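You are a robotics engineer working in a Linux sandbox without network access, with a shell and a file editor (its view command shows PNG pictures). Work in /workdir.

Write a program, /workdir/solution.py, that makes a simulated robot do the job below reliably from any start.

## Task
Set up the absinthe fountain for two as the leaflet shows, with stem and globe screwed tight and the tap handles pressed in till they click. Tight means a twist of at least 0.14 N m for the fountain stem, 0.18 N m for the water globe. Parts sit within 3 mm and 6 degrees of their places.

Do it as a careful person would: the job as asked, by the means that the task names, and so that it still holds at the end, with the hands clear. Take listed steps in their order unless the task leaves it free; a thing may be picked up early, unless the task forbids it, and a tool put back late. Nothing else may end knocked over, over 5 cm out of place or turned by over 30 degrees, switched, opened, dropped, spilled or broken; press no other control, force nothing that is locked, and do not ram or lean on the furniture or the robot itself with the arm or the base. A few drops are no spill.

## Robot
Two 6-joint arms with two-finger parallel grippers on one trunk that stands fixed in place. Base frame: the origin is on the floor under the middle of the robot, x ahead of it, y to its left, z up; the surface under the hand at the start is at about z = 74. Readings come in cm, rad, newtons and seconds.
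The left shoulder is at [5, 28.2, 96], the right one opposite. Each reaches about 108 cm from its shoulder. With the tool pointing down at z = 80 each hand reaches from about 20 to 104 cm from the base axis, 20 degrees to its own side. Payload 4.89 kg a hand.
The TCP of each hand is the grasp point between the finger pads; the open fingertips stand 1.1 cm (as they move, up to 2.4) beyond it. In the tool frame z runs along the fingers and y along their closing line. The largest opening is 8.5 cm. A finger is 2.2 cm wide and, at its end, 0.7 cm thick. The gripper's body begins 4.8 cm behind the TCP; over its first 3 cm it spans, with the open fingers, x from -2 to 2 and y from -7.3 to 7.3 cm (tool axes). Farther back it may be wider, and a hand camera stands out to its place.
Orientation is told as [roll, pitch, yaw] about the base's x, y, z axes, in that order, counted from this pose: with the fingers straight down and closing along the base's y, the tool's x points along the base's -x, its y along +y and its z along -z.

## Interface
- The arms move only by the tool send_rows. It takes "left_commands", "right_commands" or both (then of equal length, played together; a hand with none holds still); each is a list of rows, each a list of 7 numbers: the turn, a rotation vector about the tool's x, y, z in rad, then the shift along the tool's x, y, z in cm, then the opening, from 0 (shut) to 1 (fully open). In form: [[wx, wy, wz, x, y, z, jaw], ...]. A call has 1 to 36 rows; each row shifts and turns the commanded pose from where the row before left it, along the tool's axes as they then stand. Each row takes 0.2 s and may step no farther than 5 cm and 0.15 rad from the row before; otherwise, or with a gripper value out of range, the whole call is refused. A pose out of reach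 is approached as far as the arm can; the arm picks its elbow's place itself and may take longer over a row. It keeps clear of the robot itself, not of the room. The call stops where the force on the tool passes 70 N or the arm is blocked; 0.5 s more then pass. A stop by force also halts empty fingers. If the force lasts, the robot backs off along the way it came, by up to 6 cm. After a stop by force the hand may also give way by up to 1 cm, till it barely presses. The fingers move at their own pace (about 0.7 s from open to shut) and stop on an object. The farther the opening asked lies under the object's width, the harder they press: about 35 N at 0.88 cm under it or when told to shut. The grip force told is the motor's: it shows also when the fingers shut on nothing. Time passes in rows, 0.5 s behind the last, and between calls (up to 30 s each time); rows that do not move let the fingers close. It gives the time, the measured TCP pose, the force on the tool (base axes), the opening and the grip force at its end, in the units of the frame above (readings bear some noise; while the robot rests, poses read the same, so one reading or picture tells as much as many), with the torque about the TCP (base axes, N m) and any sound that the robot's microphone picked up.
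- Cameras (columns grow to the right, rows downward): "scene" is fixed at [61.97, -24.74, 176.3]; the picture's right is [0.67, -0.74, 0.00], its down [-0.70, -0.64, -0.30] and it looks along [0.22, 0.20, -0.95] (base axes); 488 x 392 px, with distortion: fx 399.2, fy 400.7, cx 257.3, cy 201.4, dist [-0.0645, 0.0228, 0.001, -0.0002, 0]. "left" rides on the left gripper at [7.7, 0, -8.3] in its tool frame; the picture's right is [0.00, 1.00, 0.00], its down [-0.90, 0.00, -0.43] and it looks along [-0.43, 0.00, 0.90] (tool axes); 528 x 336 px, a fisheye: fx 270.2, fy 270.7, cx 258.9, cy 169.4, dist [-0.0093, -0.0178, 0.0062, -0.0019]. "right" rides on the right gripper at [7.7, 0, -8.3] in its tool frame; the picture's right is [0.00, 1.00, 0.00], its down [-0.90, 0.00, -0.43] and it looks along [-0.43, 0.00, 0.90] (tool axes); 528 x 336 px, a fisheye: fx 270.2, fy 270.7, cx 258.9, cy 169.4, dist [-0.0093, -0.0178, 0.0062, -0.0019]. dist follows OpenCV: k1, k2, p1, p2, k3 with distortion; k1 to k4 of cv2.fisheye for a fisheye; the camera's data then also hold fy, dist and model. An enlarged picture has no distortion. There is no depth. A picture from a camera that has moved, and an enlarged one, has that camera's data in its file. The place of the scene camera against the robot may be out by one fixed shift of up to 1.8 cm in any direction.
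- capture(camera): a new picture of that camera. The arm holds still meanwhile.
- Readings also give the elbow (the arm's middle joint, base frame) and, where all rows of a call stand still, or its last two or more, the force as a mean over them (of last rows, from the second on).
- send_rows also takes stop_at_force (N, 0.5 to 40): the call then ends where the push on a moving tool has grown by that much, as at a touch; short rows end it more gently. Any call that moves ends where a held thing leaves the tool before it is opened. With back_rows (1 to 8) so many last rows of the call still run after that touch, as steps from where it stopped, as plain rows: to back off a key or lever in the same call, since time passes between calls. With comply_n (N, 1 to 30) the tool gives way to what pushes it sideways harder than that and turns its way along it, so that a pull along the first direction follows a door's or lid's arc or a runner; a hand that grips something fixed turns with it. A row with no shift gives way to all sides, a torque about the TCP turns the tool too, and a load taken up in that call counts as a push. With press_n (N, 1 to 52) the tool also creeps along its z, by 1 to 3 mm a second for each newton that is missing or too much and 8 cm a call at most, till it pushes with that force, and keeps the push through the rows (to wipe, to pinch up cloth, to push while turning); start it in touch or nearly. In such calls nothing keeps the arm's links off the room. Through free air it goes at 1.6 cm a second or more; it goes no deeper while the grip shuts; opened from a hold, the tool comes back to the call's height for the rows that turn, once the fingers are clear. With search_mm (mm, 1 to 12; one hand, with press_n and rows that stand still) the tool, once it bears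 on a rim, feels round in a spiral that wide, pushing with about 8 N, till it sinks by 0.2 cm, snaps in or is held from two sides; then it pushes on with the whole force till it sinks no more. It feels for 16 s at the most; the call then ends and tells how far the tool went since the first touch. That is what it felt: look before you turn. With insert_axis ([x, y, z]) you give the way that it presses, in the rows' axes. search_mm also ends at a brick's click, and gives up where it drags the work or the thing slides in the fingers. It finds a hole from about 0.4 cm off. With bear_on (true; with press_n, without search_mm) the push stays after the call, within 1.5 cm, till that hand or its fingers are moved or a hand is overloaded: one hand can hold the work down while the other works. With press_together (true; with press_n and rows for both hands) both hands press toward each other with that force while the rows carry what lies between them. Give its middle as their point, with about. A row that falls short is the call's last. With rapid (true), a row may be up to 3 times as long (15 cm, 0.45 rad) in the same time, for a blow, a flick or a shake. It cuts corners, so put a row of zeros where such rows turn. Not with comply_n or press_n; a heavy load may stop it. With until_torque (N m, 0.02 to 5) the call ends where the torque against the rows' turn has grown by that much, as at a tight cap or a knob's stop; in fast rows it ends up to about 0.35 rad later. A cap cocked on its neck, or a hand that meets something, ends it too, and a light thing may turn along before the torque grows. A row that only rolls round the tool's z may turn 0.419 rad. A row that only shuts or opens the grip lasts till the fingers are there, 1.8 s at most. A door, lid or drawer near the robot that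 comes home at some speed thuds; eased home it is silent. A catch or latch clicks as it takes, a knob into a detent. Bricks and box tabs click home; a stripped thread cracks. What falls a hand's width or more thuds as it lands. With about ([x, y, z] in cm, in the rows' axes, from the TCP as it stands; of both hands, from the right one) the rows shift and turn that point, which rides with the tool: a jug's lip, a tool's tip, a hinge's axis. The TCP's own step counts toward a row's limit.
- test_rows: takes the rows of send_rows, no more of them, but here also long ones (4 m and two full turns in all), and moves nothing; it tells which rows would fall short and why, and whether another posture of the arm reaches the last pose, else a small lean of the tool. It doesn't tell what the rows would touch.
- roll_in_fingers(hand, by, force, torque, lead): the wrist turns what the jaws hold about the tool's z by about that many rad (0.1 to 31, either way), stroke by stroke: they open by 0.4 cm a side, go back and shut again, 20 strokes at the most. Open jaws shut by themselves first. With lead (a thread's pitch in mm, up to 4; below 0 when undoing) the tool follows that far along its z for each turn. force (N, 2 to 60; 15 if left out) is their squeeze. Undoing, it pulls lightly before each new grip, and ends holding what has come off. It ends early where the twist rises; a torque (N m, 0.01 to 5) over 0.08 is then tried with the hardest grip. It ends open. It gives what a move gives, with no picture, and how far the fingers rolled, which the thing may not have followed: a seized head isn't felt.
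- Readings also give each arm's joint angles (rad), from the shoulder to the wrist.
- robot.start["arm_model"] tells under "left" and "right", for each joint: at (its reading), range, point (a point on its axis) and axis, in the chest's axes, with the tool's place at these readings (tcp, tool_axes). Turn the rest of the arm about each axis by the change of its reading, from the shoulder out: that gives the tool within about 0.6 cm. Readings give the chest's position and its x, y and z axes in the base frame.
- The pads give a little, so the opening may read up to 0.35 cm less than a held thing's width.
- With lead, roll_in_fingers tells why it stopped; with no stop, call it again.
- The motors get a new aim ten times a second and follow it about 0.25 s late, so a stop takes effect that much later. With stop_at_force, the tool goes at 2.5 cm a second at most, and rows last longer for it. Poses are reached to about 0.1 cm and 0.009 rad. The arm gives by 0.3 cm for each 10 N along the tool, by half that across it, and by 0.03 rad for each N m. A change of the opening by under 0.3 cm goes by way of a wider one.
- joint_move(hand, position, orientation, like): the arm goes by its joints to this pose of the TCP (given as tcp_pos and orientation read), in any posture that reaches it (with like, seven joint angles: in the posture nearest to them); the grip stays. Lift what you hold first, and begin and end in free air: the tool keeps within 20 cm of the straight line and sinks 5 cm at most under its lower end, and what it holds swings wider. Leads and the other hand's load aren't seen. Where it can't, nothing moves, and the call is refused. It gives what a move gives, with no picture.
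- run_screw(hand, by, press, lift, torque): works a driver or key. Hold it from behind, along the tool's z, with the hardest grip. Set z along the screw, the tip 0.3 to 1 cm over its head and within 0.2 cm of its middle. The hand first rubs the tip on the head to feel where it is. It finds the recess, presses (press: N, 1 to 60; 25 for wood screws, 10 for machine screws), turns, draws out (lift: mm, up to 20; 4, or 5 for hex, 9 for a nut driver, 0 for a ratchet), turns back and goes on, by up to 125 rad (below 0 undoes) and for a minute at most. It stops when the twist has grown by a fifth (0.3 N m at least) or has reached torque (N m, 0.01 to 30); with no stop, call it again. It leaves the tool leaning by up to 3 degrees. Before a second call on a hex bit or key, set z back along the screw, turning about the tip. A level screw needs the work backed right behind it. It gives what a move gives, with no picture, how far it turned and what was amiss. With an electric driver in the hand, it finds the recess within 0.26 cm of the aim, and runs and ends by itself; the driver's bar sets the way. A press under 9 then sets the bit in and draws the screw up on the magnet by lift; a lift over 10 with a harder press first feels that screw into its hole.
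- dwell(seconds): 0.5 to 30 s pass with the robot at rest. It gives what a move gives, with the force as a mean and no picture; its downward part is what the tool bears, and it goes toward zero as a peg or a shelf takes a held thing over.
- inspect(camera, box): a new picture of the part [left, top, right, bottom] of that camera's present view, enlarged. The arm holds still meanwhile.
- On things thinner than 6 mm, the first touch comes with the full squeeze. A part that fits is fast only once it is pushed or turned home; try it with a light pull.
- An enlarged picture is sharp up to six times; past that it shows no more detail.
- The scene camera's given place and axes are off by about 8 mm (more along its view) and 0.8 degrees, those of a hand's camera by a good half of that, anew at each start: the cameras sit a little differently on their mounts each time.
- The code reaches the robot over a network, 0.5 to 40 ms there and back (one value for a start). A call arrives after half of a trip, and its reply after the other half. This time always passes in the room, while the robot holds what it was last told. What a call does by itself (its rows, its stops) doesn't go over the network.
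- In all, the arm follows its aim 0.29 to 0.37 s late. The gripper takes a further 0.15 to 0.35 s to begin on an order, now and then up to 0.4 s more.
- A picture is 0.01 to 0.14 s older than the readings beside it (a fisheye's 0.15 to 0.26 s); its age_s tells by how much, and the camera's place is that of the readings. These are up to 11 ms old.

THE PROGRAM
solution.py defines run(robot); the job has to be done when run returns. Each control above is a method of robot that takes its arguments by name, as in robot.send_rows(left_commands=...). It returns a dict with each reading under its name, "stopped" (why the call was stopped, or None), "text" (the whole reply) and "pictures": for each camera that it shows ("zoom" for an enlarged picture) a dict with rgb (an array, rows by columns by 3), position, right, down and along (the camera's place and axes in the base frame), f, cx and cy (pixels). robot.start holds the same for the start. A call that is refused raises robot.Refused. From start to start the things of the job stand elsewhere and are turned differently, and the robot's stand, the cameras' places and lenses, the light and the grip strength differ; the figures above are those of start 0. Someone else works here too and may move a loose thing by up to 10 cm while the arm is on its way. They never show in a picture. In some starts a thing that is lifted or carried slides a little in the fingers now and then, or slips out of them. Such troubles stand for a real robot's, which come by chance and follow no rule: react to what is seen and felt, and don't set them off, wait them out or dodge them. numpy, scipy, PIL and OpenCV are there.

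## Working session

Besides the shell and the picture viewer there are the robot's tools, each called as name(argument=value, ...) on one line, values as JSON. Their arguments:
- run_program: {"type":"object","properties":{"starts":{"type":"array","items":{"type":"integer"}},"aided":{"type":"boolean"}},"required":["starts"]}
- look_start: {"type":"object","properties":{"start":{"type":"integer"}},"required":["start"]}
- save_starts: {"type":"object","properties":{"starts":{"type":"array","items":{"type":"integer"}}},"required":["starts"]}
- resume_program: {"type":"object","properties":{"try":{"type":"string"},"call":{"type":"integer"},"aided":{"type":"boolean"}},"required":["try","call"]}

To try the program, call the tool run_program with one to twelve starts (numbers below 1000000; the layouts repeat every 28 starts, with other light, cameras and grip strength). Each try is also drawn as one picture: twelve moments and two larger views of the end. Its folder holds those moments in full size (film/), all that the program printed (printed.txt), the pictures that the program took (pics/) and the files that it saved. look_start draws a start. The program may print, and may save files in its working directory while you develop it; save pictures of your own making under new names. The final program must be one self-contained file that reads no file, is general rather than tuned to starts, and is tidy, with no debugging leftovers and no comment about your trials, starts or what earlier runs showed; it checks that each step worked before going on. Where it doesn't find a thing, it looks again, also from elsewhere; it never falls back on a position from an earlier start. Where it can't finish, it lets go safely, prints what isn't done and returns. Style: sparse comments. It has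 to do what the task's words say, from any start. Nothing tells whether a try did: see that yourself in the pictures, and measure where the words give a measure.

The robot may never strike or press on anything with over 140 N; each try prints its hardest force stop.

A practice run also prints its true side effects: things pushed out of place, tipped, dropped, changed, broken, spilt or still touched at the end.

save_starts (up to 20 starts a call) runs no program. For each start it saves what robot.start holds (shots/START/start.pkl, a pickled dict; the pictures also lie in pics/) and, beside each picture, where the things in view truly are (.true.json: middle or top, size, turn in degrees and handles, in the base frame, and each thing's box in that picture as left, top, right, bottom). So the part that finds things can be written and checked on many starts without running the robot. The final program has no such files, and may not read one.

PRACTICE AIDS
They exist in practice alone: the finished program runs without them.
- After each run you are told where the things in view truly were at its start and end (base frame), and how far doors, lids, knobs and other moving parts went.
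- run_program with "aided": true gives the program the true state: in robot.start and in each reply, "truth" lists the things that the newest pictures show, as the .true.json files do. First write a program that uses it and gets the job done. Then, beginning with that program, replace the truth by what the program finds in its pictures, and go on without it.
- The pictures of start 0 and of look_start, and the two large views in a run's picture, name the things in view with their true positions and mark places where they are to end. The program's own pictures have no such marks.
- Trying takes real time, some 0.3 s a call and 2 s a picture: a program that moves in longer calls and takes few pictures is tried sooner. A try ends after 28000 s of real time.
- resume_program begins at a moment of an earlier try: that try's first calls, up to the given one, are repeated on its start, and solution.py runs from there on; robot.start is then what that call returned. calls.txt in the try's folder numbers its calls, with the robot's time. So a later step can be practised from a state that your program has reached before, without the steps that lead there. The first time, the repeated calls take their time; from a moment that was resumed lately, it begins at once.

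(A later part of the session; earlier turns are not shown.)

```bash
cd /workdir && ls -la . src tools runs && wc -l src/* tools/*
```

```text
.:
total 56
drwxr-xr-x  9 agent agent  4096 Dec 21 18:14 .
drwxr-xr-x 22 root  root   4096 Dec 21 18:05 ..
drwxr-xr-x  2 agent agent  4096 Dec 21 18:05 pics
drwxr-xr-x 11 agent agent  4096 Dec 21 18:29 runs
drwxr-xr-x 22 agent agent  4096 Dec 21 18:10 shots
-rw-r--r--  1 agent agent 11623 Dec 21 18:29 solution.py
drwxr-xr-x  2 agent agent  4096 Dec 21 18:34 src
drwxr-xr-x  3 agent agent  4096 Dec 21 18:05 start0
drwxr-xr-x  2 agent agent  4096 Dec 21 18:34 tools
drwxr-xr-x  2 agent agent  4096 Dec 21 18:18 view

runs:
total 44
drwxr-xr-x 11 agent agent 4096 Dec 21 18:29 .
drwxr-xr-x  9 agent agent 4096 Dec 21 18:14 ..
drwxr-xr-x  4 agent agent 4096 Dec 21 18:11 002_start0
drwxr-xr-x  4 agent agent 4096 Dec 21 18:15 003_start0
drwxr-xr-x  4 agent agent 4096 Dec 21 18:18 004_start0
drwxr-xr-x  4 agent agent 4096 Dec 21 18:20 005_start0
drwxr-xr-x  4 agent agent 4096 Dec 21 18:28 006_start0
drwxr-xr-x  4 agent agent 4096 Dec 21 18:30 007_start10
drwxr-xr-x  4 agent agent 4096 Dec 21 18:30 007_start11
drwxr-xr-x  4 agent agent 4096 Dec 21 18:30 007_start17
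drwxr-xr-x  4 agent agent 4096 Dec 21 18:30 007_start4

src:
total 36
drwxr-xr-x 2 agent agent  4096 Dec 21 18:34 .
drwxr-xr-x 9 agent agent  4096 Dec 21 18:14 ..
-rw-r--r-- 1 agent agent  2401 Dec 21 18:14 a_geom.py
-rw-r--r-- 1 agent agent  4314 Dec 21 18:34 b_kin.py
-rw-r--r-- 1 agent agent  2568 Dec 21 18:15 c_cam.py
-rw-r--r-- 1 agent agent 10034 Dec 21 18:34 d_shapes.py

tools:
total 32
drwxr-xr-x 2 agent agent 4096 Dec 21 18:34 .
drwxr-xr-x 9 agent agent 4096 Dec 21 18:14 ..
-rw-r--r-- 1 agent agent 1298 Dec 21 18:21 dev.py
-rw-r--r-- 1 agent agent 1907 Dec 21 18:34 ex2.py
-rw-r--r-- 1 agent agent 1804 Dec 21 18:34 ex_head.py
-rw-r--r-- 1 agent agent  575 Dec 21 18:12 mont.py
-rw-r--r-- 1 agent agent  521 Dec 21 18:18 sheet.py
-rw-r--r-- 1 agent agent  605 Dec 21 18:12 truth.py
  104 src/a_geom.py
   98 src/b_kin.py
   59 src/c_cam.py
  213 src/d_shapes.py
   24 tools/dev.py
   36 tools/ex2.py
   43 tools/ex_head.py
   12 tools/mont.py
   12 tools/sheet.py
   14 tools/truth.py
  615 total
```

```bash
cd /workdir && cat src/a_geom.py src/b_kin.py src/c_cam.py
```

```text
"""Sets up the absinthe fountain for two. Lengths are in cm, poses are 4x4 matrices in the base frame."""
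import itertools
import math

import cv2
import numpy as np
from scipy import ndimage, optimize
from scipy.spatial.transform import Rotation

HANDS = ("left", "right")
UP = np.array([0.0, 0.0, 1.0])
TOOL_DOWN = np.diag([-1.0, 1.0, -1.0])
rad = math.radians


class Trouble(Exception):
    """A step did not work out."""


# ---------------------------------------------------------------- poses

def vec(*a):
    return np.array(a, float)


def norm(v):
    return float(np.linalg.norm(v))


def unit(v):
    return np.asarray(v, float) / np.linalg.norm(v, axis=-1, keepdims=True)


def wrap(a, period=2 * math.pi):
    return (a + period / 2) % period - period / 2


def rot(w):
    return cv2.Rodrigues(np.asarray(w, float))[0]


def rot_z(a):
    c, s = math.cos(a), math.sin(a)
    return np.array([[c, -s, 0], [s, c, 0], [0, 0, 1.0]])


def rotvec(R):
    return Rotation.from_matrix(R).as_rotvec()


def pose(p=(0, 0, 0), R=None):
    T = np.eye(4)
    T[:3, 3] = p
    if R is not None:
        T[:3, :3] = R
    return T


def inv(T):
    return pose(-T[:3, :3].T @ T[:3, 3], T[:3, :3].T)


def apply(T, P):
    return np.asarray(P, float) @ T[:3, :3].T + T[:3, 3]


def shifted(T, d):
    return pose(T[:3, 3] + d, T[:3, :3])


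def turned(T, w, centre):
    """T turned by the rotation vector w about a point."""
    R = rot(w)
    return pose(centre + R @ (T[:3, 3] - centre), R @ T[:3, :3])


def yaw_of(T):
    return math.atan2(T[1, 0], T[0, 0])


def tilt_of(T):
    return math.acos(np.clip(T[2, 2], -1, 1))


def heading(a):
    return vec(math.cos(a), math.sin(a), 0)


def tool_axes(azimuth, pitch, roll=0.0):
    """Fingers lean from straight down toward the azimuth by pitch; at roll 0 the camera trails below."""
    return rot_z(azimuth) @ rot([0, -pitch, 0]) @ TOOL_DOWN @ rot_z(roll)


def between(A, B, step, turn):
    """Poses on the straight way from A (left out) to B."""
    d = B[:3, 3] - A[:3, 3]
    w = rotvec(A[:3, :3].T @ B[:3, :3])
    n = max(1, math.ceil(norm(d) / step), math.ceil(norm(w) / turn))
    return [pose(A[:3, 3] + d * k / n, A[:3, :3] @ rot(w * k / n)) for k in range(1, n + 1)]


def tool_pose(reply, hand):
    R = Rotation.from_euler("xyz", reply[hand + "_orientation"]).as_matrix()
    return pose(reply[hand + "_tcp_pos"], R @ TOOL_DOWN)


# ---------------------------------------------------------------- the arm's kinematics and bulk

UPPER_ARM, FOREARM, WRIST, TOOL = 42.5, 39.22, 10.0, 24.21
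SHOULDER_SIDE, WRIST_SIDE = 13.8, 13.4
JOINT_RANGE = np.array([[-2.9, 2.9], [-1.6, 1.9], [0.14, 2.8], [-1.1, 4.7], [0.3, 2.85], [-3.02, 3.02]])
FULL_OPENING = 8.5


def side_of(hand):
    return 1 if hand == "left" else -1


def other(hand):
    return "right" if hand == "left" else "left"


def arm_foot(hand):
    return vec(6, 42 * side_of(hand), 96)


def arm_plane(bearing):
    u = np.stack([np.cos(bearing), np.sin(bearing), 0 * bearing], 1)
    return u, np.cross(UP, u)


def joints_for(hand, T):
    """Joint angles (n, 6) for tool poses, in the posture the robot starts in; nan where out of reach."""
    T = np.asarray(T).reshape(-1, 4, 4)
    s = side_of(hand)
    x, z = T[:, :3, 0], T[:, :3, 2]
    d = T[:, :3, 3] - TOOL * z - arm_foot(hand)
    with np.errstate(invalid="ignore", divide="ignore"):
        bearing = np.arctan2(d[:, 1], d[:, 0]) + s * np.arcsin(WRIST_SIDE / np.hypot(d[:, 0], d[:, 1]))
        u, n = arm_plane(bearing)
        a5 = unit(np.cross(z, n))
        r, h = ((d - WRIST * a5) * u).sum(1), d[:, 2] - WRIST * a5[:, 2]
        q3 = np.arccos((r * r + h * h - UPPER_ARM ** 2 - FOREARM ** 2) / (2 * UPPER_ARM * FOREARM))
        q2 = np.arctan2(r, h) - np.arctan2(FOREARM * np.sin(q3), UPPER_ARM + FOREARM * np.cos(q3))
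        q4 = wrap(q2 + q3 - np.arctan2(-a5[:, 2], (a5 * u).sum(1)) - 1.8) + 1.8
        q5 = math.pi / 2 + s * np.arcsin(np.clip((z * n).sum(1), -1, 1))
        q6 = s * np.arctan2((np.cross(a5, x) * z).sum(1), -(a5 * x).sum(1))
    return np.stack([-s * bearing, q2, q3, q4, q5, q6], 1)


def joint_room(q):
    """How far joint angles are from their nearest limit; negative if out of range."""
    return np.nan_to_num(np.minimum(q - JOINT_RANGE[:, 0], JOINT_RANGE[:, 1] - q), nan=-1).min(-1)


def arm_at(hand, q):
    """Tool poses (n, 4, 4) and the centres of the balls that fill the arm (n, m, 3)."""
    s, foot = side_of(hand), arm_foot(hand)
    u, n = arm_plane(-s * q[:, 0])
    sin, cos = (lambda a: np.sin(a)[:, None]), (lambda a: np.cos(a)[:, None])
    elbow = foot + UPPER_ARM * (sin(q[:, 1]) * u + cos(q[:, 1]) * UP)
    w1 = elbow + FOREARM * (sin(q[:, 1] + q[:, 2]) * u + cos(q[:, 1] + q[:, 2]) * UP)
    t = q[:, 1] + q[:, 2] - q[:, 3]
    a5 = cos(t) * u - sin(t) * UP
    z = sin(q[:, 4]) * np.cross(n, a5) - s * cos(q[:, 4]) * n
    x = -cos(q[:, 5]) * a5 + s * sin(q[:, 5]) * np.cross(z, a5)
    w2 = w1 - s * WRIST_SIDE * n
    w3 = w2 + WRIST * a5
    T = np.tile(np.eye(4), (len(q), 1, 1))
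    T[:, :3] = np.stack([x, np.cross(z, x), z, w3 + TOOL * z], 2)
    inward = -s * n
    balls = [w1 + (elbow - w1) * k / 8 for k in range(8)]
    balls += [w1 - 2 * inward, w1 + 6.5 * inward, w2, w2 - 2.5 * a5, w2 + 5 * a5, w3, w3 - 2.5 * z, w3 + 4.5 * z]
    balls += [elbow + k * inward for k in (0, 7, 14.5)]
    balls += [elbow + (foot - elbow) * k / 7 + SHOULDER_SIDE * inward for k in range(1, 6)]
    return T, np.stack(balls, 1)


ARM_RADII = np.array([4.5] * 6 + [5, 5.8] + [4.6] * 8 + [6.4] * 3 + [5.8] * 5)


def fingertip(opening):
    """How far the fingertips stand beyond the TCP."""
    return 2.43 - 5.715 + math.sqrt(5.715 ** 2 - (opening / 2 - 0.55) ** 2)


def gripper_balls(opening):
    """Rows of x, y, z, radius in the tool frame; the first PAD_BALLS are the pads and their backs."""
    a, tip = opening / 2, fingertip(opening)
    pad = [(x, a + 0.33, tip - 0.33 - z, 0.33) for x in (-0.77, 0, 0.77) for z in (0, 1, 2, 3.1)]
    pad += [(0, a + 0.7, tip - z, 0.7) for z in (1.3, 2.4, 3.5)]
    inner, outer = vec(a + 0.7, tip - 4.5), vec(a + 2.6, tip - 5.1)
    knuckle = vec(5.8 + 0.2 * a, -6.5 - 0.45 * a)
    links = [inner, (inner + outer) / 2, outer, (outer + knuckle) / 2, knuckle, 0.6 * inner + 0.4 * vec(1.3, -8)]
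    links = [(x, y, z, 0.85) for y, z in links for x in (-1, 1)] + [(0, 1.8, -7.6, 2), (0, 3.6, -9, 2)]
    body = [(0, 0, -6.7, 1.85), (2.7, 0, -10.7, 1.2), (7.9, 0, -10.2, 2), (5.2, 0, -11.5, 1.1), (0, 0, -12.3, 3.9),
            (0, 0, -16, 4), (-4.7, 0, -9.6, 2), (-4.7, 0, -11.3, 2)]
    mirror = [1, -1, 1, 1]
    return np.vstack([pad, np.multiply(pad, mirror), links, np.multiply(links, mirror), body])


PAD_BALLS = 30


# ---------------------------------------------------------------- cameras

class View:
    """A picture with its lens and the camera's pose (x right, y down, z along)."""

    def __init__(self, picture, camera, tool=None):
        self.rgb = np.ascontiguousarray(picture["rgb"])
        self.camera, self.tool = camera, tool
        self.f = vec(picture["f"], picture.get("fy") or picture["f"])
        self.c = vec(picture["cx"], picture["cy"])
        self.model = picture.get("model")
        self.dist = picture.get("dist")
        axes = np.column_stack([picture["right"], picture["down"], picture["along"]])
        self.told = pose(picture["position"], Rotation.from_matrix(axes).as_matrix())
        self.T = self.told
        self.size = vec(self.rgb.shape[1], self.rgb.shape[0])

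    def lens(self, Q):
        if self.model == "fisheye":
            r = np.maximum(np.hypot(Q[..., 0], Q[..., 1]), 1e-9)
            t = np.arctan2(r, Q[..., 2])
            t2 = np.minimum(t * t, 1.7)
            k = self.dist
            xy = Q[..., :2] * (t * (1 + t2 * (k[0] + t2 * (k[1] + t2 * (k[2] + t2 * k[3])))) / r)[..., None]
        else:
            xy = Q[..., :2] / np.maximum(Q[..., 2:], 1e-3)
            if self.model == "radial":
                k1, k2, p1, p2, k3 = self.dist
                x, y = xy[..., 0], xy[..., 1]
                r2 = np.minimum(x * x + y * y, 1.0)
                g = 1 + r2 * (k1 + r2 * (k2 + r2 * k3))
                xy = np.stack([x * g + 2 * p1 * x * y + p2 * (r2 + 2 * x * x),
                               y * g + 2 * p2 * x * y + p1 * (r2 + 2 * y * y)], -1)
        return xy * self.f + self.c

    def project(self, P, T=None):
        T = self.T if T is None else T
        return self.lens((np.asarray(P, float) - T[:3, 3]) @ T[:3, :3])

    def rays(self, uv):
        uv = np.asarray(uv, float)
        guess = (uv - self.c) / self.f
        for _ in range(8):
            if self.model == "fisheye":
                t = np.maximum(np.linalg.norm(guess, axis=-1, keepdims=True), 1e-9)
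                Q = np.concatenate([guess / t * np.sin(t), np.cos(t)], -1)
            else:
                Q = np.concatenate([guess, np.ones_like(guess[..., :1])], -1)
            guess = guess + (uv - self.lens(Q)) / self.f
        return unit(Q) @ self.T[:3, :3].T

    def on_plane(self, uv, z):
        d = self.rays(uv)
        return self.T[:3, 3] + d * ((z - self.T[2, 3]) / np.minimum(d[..., 2:], -1e-6))

    def inside(self, uv, margin=0):
        return ((uv >= margin) & (uv <= self.size - 1 - margin)).all(-1)
```

```bash
cd /workdir && cat src/d_shapes.py; cat tools/ex_head.py tools/ex2.py tools/dev.py tools/truth.py tools/mont.py tools/sheet.py
```

```text
# ---------------------------------------------------------------- shapes

def polygon_distance(P, corners):
    e = np.roll(corners, -1, 0) - corners
    dx, dy = P[:, :1] - corners[:, 0], P[:, 1:2] - corners[:, 1]
    t = np.clip((dx * e[:, 0] + dy * e[:, 1]) / (e * e).sum(1), 0, 1)
    d = np.sqrt(((dx - t * e[:, 0]) ** 2 + (dy - t * e[:, 1]) ** 2).min(1))
    crossed = ((dy < 0) != (dy < e[:, 1])) & ((dx * e[:, 1] < dy * e[:, 0]) == (e[:, 1] > 0))
    return np.where(crossed.sum(1) % 2, -d, d)


def along(path, step):
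    """Evenly spread points on a polyline, with its directions there."""
    path = np.asarray(path, float)
    e = np.diff(path, axis=0)
    s = np.r_[0, np.cumsum(np.linalg.norm(e, axis=1))]
    n = max(1, round(s[-1] / step))
    at = (np.arange(n) + 0.5) * s[-1] / n
    k = np.searchsorted(s, at) - 1
    return path[k] + unit(e[k]) * (at - s[k])[:, None], unit(e[k])


def ring(r, z, step, x=0.0):
    a = np.linspace(0, 2 * math.pi, max(8, round(2 * math.pi * r / step)), endpoint=False)
    return np.c_[x + r * np.cos(a), r * np.sin(a), z + 0 * a], np.c_[-np.sin(a), np.cos(a), 0 * a]


def loop(corners, z):
    return [(x, y, z) for x, y in [*corners, corners[0]]]


def rectangle(x0, x1, y0, y1):
    return [(x0, y0), (x1, y0), (x1, y1), (x0, y1)]


def mirrored(half):
    return [(x, -y) for x, y in half] + half[::-1]


class Lathe:
    """A profile of (radius, height) turned about z. rings: its sharp edges and markings."""

    def __init__(self, profile, rings=(), at=None):
        self.profile, self.rings = np.array(profile, float), rings
        self.at = np.eye(4) if at is None else at
        self.section = np.vstack([self.profile, self.profile[::-1] * [-1, 1]])
        r, (z0, z1) = self.profile[:, 0].max(), self.profile[[0, -1], 1]
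        self.box = vec((-r, -r, z0), (r, r, z1))

    def distance(self, P):
        return polygon_distance(np.c_[np.hypot(P[:, 0], P[:, 1]), P[:, 2]], self.section)

    def skin(self, step):
        rz = np.vstack([along(self.profile, step)[0], self.profile[[0, self.profile[:, 0].argmax(), -1]]])
        return np.vstack([ring(r, z, step)[0] for r, z in rz])

    def edges(self, eye, step):
        out = [ring(r, z, step) for r, z in self.rings]
        rz, d = along(self.profile, step)
        with np.errstate(divide="ignore", invalid="ignore"):
            c = (d[:, 1] * rz[:, 0] - d[:, 0] * (rz[:, 1] - eye[2])) / (d[:, 1] * math.hypot(eye[0], eye[1]))
        keep = np.abs(c) < 0.97
        for sign in (1, -1):
            a = math.atan2(eye[1], eye[0]) + sign * np.arccos(c[keep])
            out.append(tuple(np.c_[v[keep, 0] * np.cos(a), v[keep, 0] * np.sin(a), v[keep, 1]] for v in (rz, d)))
        return out


class Prism:
    """An outline drawn up along z."""

    def __init__(self, corners, z0, z1, at=None, edged=True):
        self.corners, self.z0, self.z1, self.edged = np.array(corners, float), z0, z1, edged
        self.at = np.eye(4) if at is None else at
        self.box = vec((*self.corners.min(0), z0), (*self.corners.max(0), z1))

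    def distance(self, P):
        flat, high = polygon_distance(P, self.corners), np.maximum(self.z0 - P[:, 2], P[:, 2] - self.z1)
        return np.hypot(np.maximum(flat, 0), np.maximum(high, 0)) + np.minimum(np.maximum(flat, high), 0)

    def skin(self, step):
        levels = (self.z0, self.z1) if self.z1 - self.z0 > 0.3 else (self.z0,)
        return np.vstack([part for z in levels for part in (along(loop(self.corners, z), step)[0],
                                                           loop(self.corners, z))])

    def edges(self, eye, step):
        if not self.edged:
            return []
        if self.z1 - self.z0 < 0.3:
            return [along(loop(self.corners, (self.z0 + self.z1) / 2), step)]
        out = [along(loop(self.corners, z), step) for z in (self.z0, self.z1)]
        if len(self.corners) == 4:
            out += [along([(x, y, self.z0), (x, y, self.z1)], step) for x, y in self.corners]
        return out


class Shape:
    """Solids and drawn lines. turns: how many turns about z look alike (0: all)."""

    def __init__(self, solids, lines=(), turns=1, step=0.5, clear=False):
        self.solids, self.lines, self.turns, self.step, self.clear = solids, lines, turns, step, clear
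        self.skin = np.vstack([apply(s.at, s.skin(2.5 * step)) for s in solids])
        self.box = vec(self.skin.min(0), self.skin.max(0))
        self.middle = self.box.mean(0)
        self.radius = np.linalg.norm(self.skin - self.middle, axis=1).max()
        self.sketches = {}

    def distance(self, P, limit):
        """Signed distance from the surface; beyond limit only a lower bound."""
        best = np.full(len(P), np.inf)
        for s in self.solids:
            Q = (P - s.at[:3, 3]) @ s.at[:3, :3]
            d = np.maximum(s.box[0] - Q, Q - s.box[1]).max(1)
            near = d < limit
            if near.any():
                d[near] = s.distance(Q[near])
            best = np.minimum(best, d)
        return best

    def edges(self, eye, step=None):
        """Points and directions of the edges and outlines that show from eye, in the shape's frame."""
        step = step or self.step
        parts = [along(line, step) for line in self.lines]
        for s in self.solids:
            parts += [(apply(s.at, p), d @ s.at[:3, :3].T) for p, d in s.edges(apply(inv(s.at), eye), step)]
        P, D = np.vstack([p for p, _ in parts]), np.vstack([d for _, d in parts])
        if self.clear:
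            return P, D
        ways = np.geomspace(0.12, min(2 * self.radius, 16), 14)
        probes = P[:, None] + unit(eye - P)[:, None] * ways[:, None]
        seen = (self.distance(probes.reshape(-1, 3), 0.01).reshape(len(P), -1) > -0.025).all(1)
        return P[seen], D[seen]


def rod(r, x0, x1, z):
    return Lathe([(r, x0), (r, x1)], at=pose((0, 0, z), rot([0, math.pi / 2, 0])))


def block(length, width, height, **more):
    return Shape([Prism(rectangle(-length / 2, length / 2, -width / 2, width / 2), 0, height)], **more)


def quarter(x, y, r, start):
    return [(x + r * math.cos(a), y + r * math.sin(a)) for a in np.linspace(start, start - math.pi / 2, 5)]


TABLE_Z = 74.0
COASTER_X, COASTER_Z, HUB_Z, HUB_STUD = 9.7, 1.85, 4.0, 1.2
STEM_Z, STEM_STUD = 15.1, 3.2
BAR_Z, SOCKET_X, PIN = 2.2, 6.5, 1.6
GLOBE_Z, BASKET_DEPTH, BASKET_Z, LID_PLUG = 13.5, 3.05, 3.9, 0.6
GLASS_Z, SPOON_Z, SPOON_OFFSET, SUGAR = 10.6, 0.2, 2.65, 1.6

SHAPES = {
    "base": Shape([
        Prism(mirrored(quarter(-11.8, 2.8, 2.7, math.pi) + quarter(9.5, 0.5, 5, math.pi / 2)), 0, 1.8),
        Lathe([(3.4, 1.8), (3.4, 2.1), (1.58, 3), (1.2, HUB_Z)], [(3.4, 2.1), (1.58, 3), (1.2, HUB_Z)]),
        Lathe([(0.37, HUB_Z), (0.37, HUB_Z + HUB_STUD)]),
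        *[Lathe([(2.9, 1.8), (2.9, COASTER_Z)], [(2.9, COASTER_Z)], pose((x, 0, 0))) for x in (-COASTER_X, COASTER_X)],
    ], step=0.7),
    "stem": Shape([
        Lathe([(1.2, 0), (1.2, 1.4), (0.8, 2.2), (1.28, 5.1), (0.8, 9.3), (0.8, 10.2), (1.17, 10.8), (1.17, STEM_Z)],
              [(1.2, 0), (1.17, STEM_Z)]),
        Lathe([(0.37, STEM_Z), (0.37, STEM_Z + STEM_STUD)], [(0.3, STEM_Z + STEM_STUD)]),
    ], turns=0, step=0.4),
    "bar": Shape([
        Lathe([(1.8, 0), (1.8, BAR_Z)], [(1.8, 0), (1.8, BAR_Z), (0.46, BAR_Z)]),
        *[Lathe([(1, 0), (1, BAR_Z)], [(1, 0), (1, BAR_Z), (0.66, BAR_Z)], pose((x, 0, 0)))
          for x in (-SOCKET_X, SOCKET_X)],
        rod(0.49, -5.6, 5.6, 1.32), rod(0.36, 7.4, 9.5, 1.33), rod(0.36, -9.5, -7.4, 1.33),
        *[Lathe([(0.36, 0), (0.36, 1.2)], at=pose((x, 0, 0))) for x in (-COASTER_X, COASTER_X)],
    ], turns=2, step=0.4),
    "handle": Shape([
        Lathe([(0.46, 0), (0.55, 0.15), (0.55, PIN)], [(0.46, 0)]),
        Lathe([(0.85, PIN), (0.85, 1.9), (0.4, 2.1)], [(0.85, PIN), (0.85, 1.9)]),
        Prism(rectangle(-1.27, 1.27, -0.24, 0.24), 2.1, 3.77),
    ], turns=2, step=0.22),
    "globe": Shape([
        Lathe([(1.5, 0), (1.5, 1.5)], [(1.5, 0), (1.5, 1.5)]),
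        Lathe([(1.5, 1.5), (3.8, 3), (5.1, 6), (4.8, 9), (3.3, 11.5)], [(5, 5.5)]),
        Lathe([(3.4, 11.5), (3.4, GLOBE_Z)], [(3.4, 11.5), (3.4, GLOBE_Z), (2.6, GLOBE_Z)]),
    ], turns=0, step=0.6, clear=True),
    "basket": Shape([
        Lathe([(2.45, 0), (2.45, BASKET_DEPTH)], [(2.45, 0)]),
        Lathe([(2.9, BASKET_DEPTH), (2.9, BASKET_Z)], [(2.9, BASKET_DEPTH), (2.9, BASKET_Z), (2.15, BASKET_Z)]),
    ], turns=0),
    "lid": Shape([
        Lathe([(2.1, 0), (2.1, LID_PLUG)]),
        Lathe([(2.9, LID_PLUG), (2.9, 0.9), (1, 1.9), (0.5, 2), (0.5, 2.4), (0.9, 2.7), (0.9, 3.6), (0.5, 4)],
              [(2.9, LID_PLUG), (2.9, 0.9), (0.9, 2.7), (0.9, 3.6), (0.5, 4)]),
    ], turns=0, step=0.4),
    "glass": Shape([
        Lathe([(2.55, 0), (2.55, 0.3), (0.75, 0.9), (0.75, 2.3), (1.9, 3.7), (2.9, GLASS_Z)],
              [(2.55, 0.15), (2.9, GLASS_Z)]),
    ], turns=0, clear=True),
    "spoon": Shape([
        Prism(mirrored([(-6.95, 1), (-6.75, 1.45), (-6.25, 1.7), (-0.5, 1.7), (1, 0.58), (1.01, 0.39), (6.6, 0.63),
                        (6.96, 0.3)]), 0, SPOON_Z),
    ], [loop(rectangle(x, x + 1.2, y - 0.15, y + 0.15), SPOON_Z)
        for x, ys in ((-4.62, (-0.8, 0, 0.8)), (-2.82, (-0.8, 0, 0.8)), (-1.12, (-0.4, 0.4))) for y in ys], step=0.45),
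    "sugar": block(SUGAR, SUGAR, SUGAR, turns=4, step=0.25),
    "board": Shape([Prism(rectangle(-10.5, 10.5, -5, 5), 0, 1.2)]
                   + [Lathe([(0.33, 1.2), (0.33, 2.2)], at=pose((x, 0, 0))) for x in (-6.5, 5)], step=1),
    "drying block": block(10.4, 4.8, 2, turns=2, step=0.7),
    "spoon rest": Shape([Prism(rectangle(x - 0.5, x + 0.5, -5.5, 5.5), 0, 1.2) for x in (-3.75, 3.75)]
                        + [Prism(rectangle(-3.25, 3.25, -1.3, 1.3), 0, 0.5)], turns=2, step=0.7),
    "leaflet": Shape([
        Prism([(0, 0), (19.3, 0), (15.5, 26.5), (15.3, 26.5)], -21, 21, pose(R=vec((0, 0, 1), (1, 0, 0), (0, 1, 0))),
              edged=False),
    ], [[(-21, 0, 0), (21, 0, 0), (21, 15.3, 26.5), (-21, 15.3, 26.5), (-21, 0, 0)]], step=1.5),
}
import pickle, time
LOG=[]
def go(robot, st, hand, B, jaw=1.0, still=3, quiet=False, **kw):
    A = tool_pose(st['r'], hand)
    P=[A]+between(A,B,4.5,0.14)
    q=joints_for(hand,np.array(P))
    if joint_room(q).min()<0: print('OUT OF RANGE',np.round(q[-1],2)); return None
    rows=[]
    for a,b in zip(P,P[1:]):
        D=inv(a)@b
        rows.append([*map(float,rotvec(D[:3,:3])),*map(float,D[:3,3]),jaw])
    rows+=[[0,0,0,0,0,0,jaw]]*still
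    for i in range(0,len(rows),36):
        st['r']=r=robot.send_rows(**{hand+'_commands':rows[i:i+36]},**kw)
    E=inv(B)@tool_pose(r,hand)
    if not quiet: print(hand,'err',np.round(E[:3,3],3),np.round(rotvec(E[:3,:3]),4),r['stopped'],r['time'])
    return r

def lookpose(target, dist, az, pitch, roll=0, off=0.1):
    R=tool_axes(rad(az),rad(pitch),rad(roll))
    along=R@rot([0,-0.445-off,0])@UP
    c=np.array(target)-dist*along
    return pose(c-R@vec(7.7,0,-8.3),R)

def snap(robot,st,hand,tag):
    r=robot.capture(camera=hand)
    st['r']=r if hand+'_tcp_pos' in r else st['r']
    st['lens']=v=View(r['pictures'][hand],hand)
    LOG.append(dict(tag=tag,cam=hand,pic=r['pictures'][hand],tool=tool_pose(st['r'],hand)))
    return v
def zoom(robot,st,hand,P,radius,tag):
    v=st['lens']
    uv=v.project(P); d=norm(np.array(P)-v.T[:3,3]); h=v.f[0]*radius/d
    box=[int(max(0,uv[0]-h)),int(max(0,uv[1]-h)),int(min(v.size[0],uv[0]+h)),int(min(v.size[1],uv[1]+h))]
    try:
        r=robot.inspect(camera=hand,box=box)
    except robot.Refused as e:
        print('refused',box,e); return
    p=r['pictures']['zoom']
    print(len(LOG),tag,box,p['rgb'].shape,{k:p[k] for k in p if k in('f','cx','cy','along')},r['text'])
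    LOG.append(dict(tag=tag,cam=hand,pic=p,tool=tool_pose(st['r'],hand)))
def dump():
    pickle.dump(LOG,open('log.pkl','wb'))
def f2(a,n=2): return np.round(np.array(a,float),n).tolist()
class Rig:
    def __init__(s,robot):
        s.robot=robot; s.r=robot.start; s.jaw={'left':1.0,'right':1.0}
        s.cmd={h:tool_pose(s.r,h) for h in HANDS}
    def T(s,h): return tool_pose(s.r,h)
    def rows(s,h,P,still=2,**kw):
        rows=[]
        for a,b in zip(P,P[1:]):
            D=inv(a)@b; s.cmd[h]=s.cmd[h]@D
            rows.append([*map(float,rotvec(D[:3,:3])),*map(float,D[:3,3]),s.jaw[h]])
        rows+=[[0,0,0,0,0,0,s.jaw[h]]]*still
        for i in range(0,len(rows),36):
            s.r=s.robot.send_rows(**{h+'_commands':rows[i:i+36]},**kw)
            if s.r['stopped']: print('  stopped:',s.r['stopped']); break
        return s.r
    def go(s,h,B,step=4.5,turn=0.14,fix=0,**kw):
        for k in range(fix+1):
            A=s.T(h); P=[A]+between(A,B,step,turn)
            q=joints_for(h,np.array(P))
            if joint_room(q).min()<-0.03: raise Trouble(f'OUT OF RANGE {f2(q[joint_room(q).argmin()])}')
            s.rows(h,P,**kw)
    def say(s,h,tag,goal=None):
        T=s.T(h); e=''
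        if goal is not None: e=f'err {f2(T[:3,3]-goal[:3,3])} {f2(rotvec(T[:3,:3]@goal[:3,:3].T),3)}'
        extra=[l for l in s.r['text'].split('\n') if not l.startswith(('time','left','right','chest'))]
        print(tag,'t',s.r['time'],f2(T[:3,3]),e,'F',s.r[h+'_ft_force'],'M',s.r[h+'_ft_torque'],'w',s.r[h+'_gripper_width'],s.r[h+'_gripper_force'],extra)
    def grip(s,h,j):
        s.jaw[h]=j; s.rows(h,[],still=1)
    def truth(s,name):
        r=s.robot.capture(camera='scene')
        out=[t for t in r['truth'] if t['name'] in name]
        print('  truth',[(t['name'][-6:],t['centre'],t['yaw'],t['tilt']) for t in out]); return out
    def arc(s,h,c,ang,dz=0,step=0.14,**kw):
        A=s.T(h); n=math.ceil(abs(ang)/step)
        return s.rows(h,[shifted(turned(A,UP*ang*k/n,c),UP*dz*k/n) for k in range(n+1)],**kw)
import pickle,sys,glob,json
from PIL import Image,ImageDraw
sys.path.insert(0,'/workdir/tools')
from mont import mont
for _f in sorted(glob.glob('/workdir/src/*.py')): exec(compile(open(_f).read(),_f,'exec'))
np.set_printoptions(precision=3,suppress=True,linewidth=160)
def loadlog(run):
    L=pickle.load(open(f'/workdir/runs/{run}/log.pkl','rb'))
    return [View(e['pic'],e['cam'],e['tool']) for e in L]
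def rectify(v,origin,ex,ey,xr,yr,res,grid=1.0):
    xs=np.arange(xr[0],xr[1],res); ys=np.arange(yr[1],yr[0],-res)
    P=np.array(origin)+xs[None,:,None]*np.array(ex)+ys[:,None,None]*np.array(ey)
    uv=v.project(P).astype(np.float32)
    im=Image.fromarray(cv2.remap(v.rgb,uv[...,0],uv[...,1],cv2.INTER_CUBIC))
    d=ImageDraw.Draw(im,'RGBA')
    if grid:
        for x in np.arange(math.ceil(xr[0]/grid)*grid,xr[1],grid):
            px=(x-xr[0])/res; d.line([px,0,px,im.height],fill=(255,0,255,70)); d.text((px+2,2),f'{x:g}',fill=(255,0,0))
        for y in np.arange(math.ceil(yr[0]/grid)*grid,yr[1],grid):
            py=(yr[1]-y)/res; d.line([0,py,im.width,py],fill=(255,0,255,70)); d.text((2,py-10),f'{y:g}',fill=(255,0,0))
    return im
def side(v,foot,xr,yr,res,grid=0.5):
    d=np.array(foot)-v.T[:3,3]; d[2]=0; d=unit(d)
    return rectify(v,foot,np.cross(d,UP),UP,xr,yr,res,grid)
import json,sys,glob,pickle,os
def things(s):
    T=[]
    for c in ('scene','left','right'):
        for t in json.load(open(f'/workdir/shots/{s}/pics/000_{c}.true.json'))['things']:
            if not any(u['name']==t['name'] and u['centre']==t['centre'] for u in T): T.append(t)
    return T
if __name__=='__main__':
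    S=[int(a) for a in sys.argv[1:]]
    names=sorted({t['name'] for s in S for t in things(s)})
    for n in names:
        print('==',n)
        for s in S:
            print(s,' | '.join(f"{t['centre']} {t['size']} y{t['yaw']:.0f} t{t['tilt']}" for t in things(s) if t['name']==n))
import sys
from PIL import Image
def mont(files, out, cols=2, scale=1.0):
    ims=[Image.open(f).convert('RGB') if isinstance(f,str) else f for f in files]
    ims=[i.resize((int(i.width*scale),int(i.height*scale)),Image.LANCZOS) if scale!=1 else i for i in ims]
    w=max(i.width for i in ims);h=max(i.height for i in ims)
    rows=(len(ims)+cols-1)//cols
    M=Image.new('RGB',(w*cols,h*rows))
    for k,i in enumerate(ims): M.paste(i,((k%cols)*w,(k//cols)*h))
    M.save(out)
if __name__=='__main__':
    mont(sys.argv[4:],sys.argv[1],int(sys.argv[2]),float(sys.argv[3]))
import sys,pickle,numpy as np
from PIL import Image,ImageDraw
sys.path.insert(0,'/workdir/tools')
from mont import mont
# sheet.py RUN OUT COLS SCALE idx...
L=pickle.load(open(f'/workdir/runs/{sys.argv[1]}/log.pkl','rb'))
ims=[]
for i in sys.argv[5:]:
    e=L[int(i)]; a=e['pic']['rgb']
    if e['pic']['down'][2]>0: a=a[::-1,::-1]
    im=Image.fromarray(np.ascontiguousarray(a)); ImageDraw.Draw(im).text((3,3),f"{i} {e['tag']}",fill=(255,0,255)); ims.append(im)
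mont(ims,sys.argv[2],int(sys.argv[3]),float(sys.argv[4]))
```

```bash
cd /workdir && python3 -c "
import pickle
L=pickle.load(open('runs/004_start0/log.pkl','rb'))
for i,e in enumerate(L): print(i,e['tag'],e['cam'],e['pic']['rgb'].shape)
"; cat /tmp/meas.py; cat /tmp/explore.py; ls view; python3 tools/truth.py 0; which gcc cc g++ clang; python3 -c "import numba" ; python3 -c "import mujoco"; python3 --version; nproc
```

```text
0 leaf right (336, 528, 3)
1 leaf right (528, 528, 3)
2 leaf right (528, 528, 3)
3 leaf right (528, 528, 3)
4 leaf right (528, 528, 3)
5 base right (336, 528, 3)
6 basez right (528, 528, 3)
7 base right (336, 528, 3)
8 basez right (528, 528, 3)
9 base right (336, 528, 3)
10 basez right (528, 528, 3)
11 base right (336, 528, 3)
12 basez right (528, 528, 3)
13 side right (336, 528, 3)
14 hub right (528, 528, 3)
15 lid right (528, 528, 3)
16 glass right (528, 528, 3)
17 basket right (528, 528, 3)
18 side right (336, 528, 3)
19 bar right (528, 528, 3)
20 barend right (528, 528, 3)
21 handle right (528, 528, 3)
22 stem right (528, 528, 3)
23 stemtop right (528, 528, 3)
24 stembot right (528, 528, 3)
25 top right (336, 528, 3)
26 bar right (528, 528, 3)
27 barend right (528, 528, 3)
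28 barmid right (528, 528, 3)
29 top right (336, 528, 3)
30 spoons right (528, 528, 3)
exec(open('/workdir/tools/dev.py').read())
V=loadlog('004_start0'); x=np.load('/tmp/cal004.npy')
M=pose((7.7,0,-8.35),rot([-0.3487,-0.3492,1.5424]))@pose(x[:3],rot(x[3:6]))
for v in V: v.T=v.tool@M; v.c=v.c-0.5
if __name__=='__main__':
  ims=[side(V[14],(83,-2,74),(-4,4),(0,6),0.0125),side(V[15],(71.1,-4.8,74),(-4,4),(-1,5),0.0125),side(V[17],(95.4,-0.9,74),(-4,4),(-1,5),0.0125),side(V[21],(74.6,5.7,74),(-3,3),(-0.3,4.2),0.0094)]
  mont(ims,'/workdir/view/a.png',2)
def both(g,goals):
    rows={}
    for h,B in goals.items():
        A=g.T(h); P=[A]+between(A,B,4.5,0.14)
        rows[h]=[[*map(float,rotvec((inv(a)@b)[:3,:3])),*map(float,(inv(a)@b)[:3,3]),1.0] for a,b in zip(P,P[1:])]
    n=max(map(len,rows.values()))+2
    g.r=g.robot.send_rows(**{h+'_commands':r+[[0,0,0,0,0,0,1.0]]*(n-len(r)) for h,r in rows.items()})
    if g.r['stopped']: print(g.r['stopped'])
def run(robot):
    g=Rig(robot)
    for c in ('left','right','scene'):
        LOG.append(dict(tag='start',cam=c,pic=robot.start['pictures'][c],tool=g.T(c) if c!='scene' else None))
    both(g,{h:pose((*g.T(h)[:2,3],110),TOOL_DOWN) for h in HANDS})
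    for x,y,p in ((44,20,0),(64,14,0),(84,24,0)):
        both(g,{h:pose((x,y*side_of(h),110),tool_axes(0,rad(p))) for h in HANDS})
        for h in HANDS:
            r=robot.capture(camera=h); LOG.append(dict(tag='survey',cam=h,pic=r['pictures'][h],tool=g.T(h)))
    dump()
a.png
b.png
c.png
== absinthe glass
0 [93.4, -17.3, 79.3] [5.8, 5.8, 10.6] y88 t0 | [62.3, -15.8, 79.3] [5.8, 5.8, 10.6] y-172 t0
== drying block
0 [63.8, 26.0, 75.0] [10.4, 4.8, 2.0] y-90 t0
== fountain base
0 [83.0, -2.0, 76.6] [29.0, 11.0, 5.2] y-90 t0
== fountain lid
0 [71.1, -4.8, 76.0] [5.8, 5.8, 4.0] y-88 t0
== fountain stem
0 [73.1, 21.3, 84.3] [2.6, 2.6, 18.3] y2 t0
== ice basket
0 [95.4, -0.9, 75.9] [5.8, 5.8, 3.9] y-173 t0
== slotted spoon
0 [71.4, -32.5, 75.3] [13.9, 3.4, 0.2] y-87 t0 | [78.2, -32.2, 75.3] [13.9, 3.4, 0.2] y-87 t0
== spoon rest
0 [74.8, -32.6, 74.6] [8.5, 11.0, 1.2] y-87 t0
== sugar cube
0 [98.2, -33.9, 74.8] [1.6, 1.6, 1.6] y70 t0 | [63.5, -7.7, 74.8] [1.6, 1.6, 1.6] y-81 t0
== tap crossbar
0 [62.5, 8.3, 75.1] [20.1, 3.6, 2.2] y103 t0
== tap handle
0 [74.6, 5.7, 75.9] [2.6, 1.7, 3.8] y-15 t0 | [68.8, 36.3, 75.9] [2.6, 1.7, 3.8] y16 t0
== water globe
0 [97.1, 23.8, 79.3] [10.2, 10.0, 13.5] y93 t54
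Python 3.13.15
2which: no gcc in (/usr/local/sbin:/usr/local/bin:/usr/sbin:/usr/bin:/sbin:/bin)
which: no cc in (/usr/local/sbin:/usr/local/bin:/usr/sbin:/usr/bin:/sbin:/bin)
which: no g++ in (/usr/local/sbin:/usr/local/bin:/usr/sbin:/usr/bin:/sbin:/bin)
which: no clang in (/usr/local/sbin:/usr/local/bin:/usr/sbin:/usr/bin:/sbin:/bin)
Traceback (most recent call last):
  File "<string>", line 1, in <module>
    import numba
ModuleNotFoundError: No module named 'numba'
```

View /workdir/start0/pics/000_scene.png

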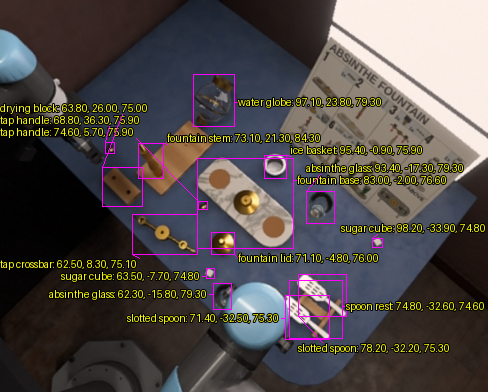

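```bash
cd /workdir && python3 tools/sheet.py 004_start0 view/a.png 2 1.2 1 2 3 4 && python3 tools/sheet.py 004_start0 view/b.png 4 0.7 14 15 16 17 19 20 21 22 23 24 26 30
```

```text
(no output)
```

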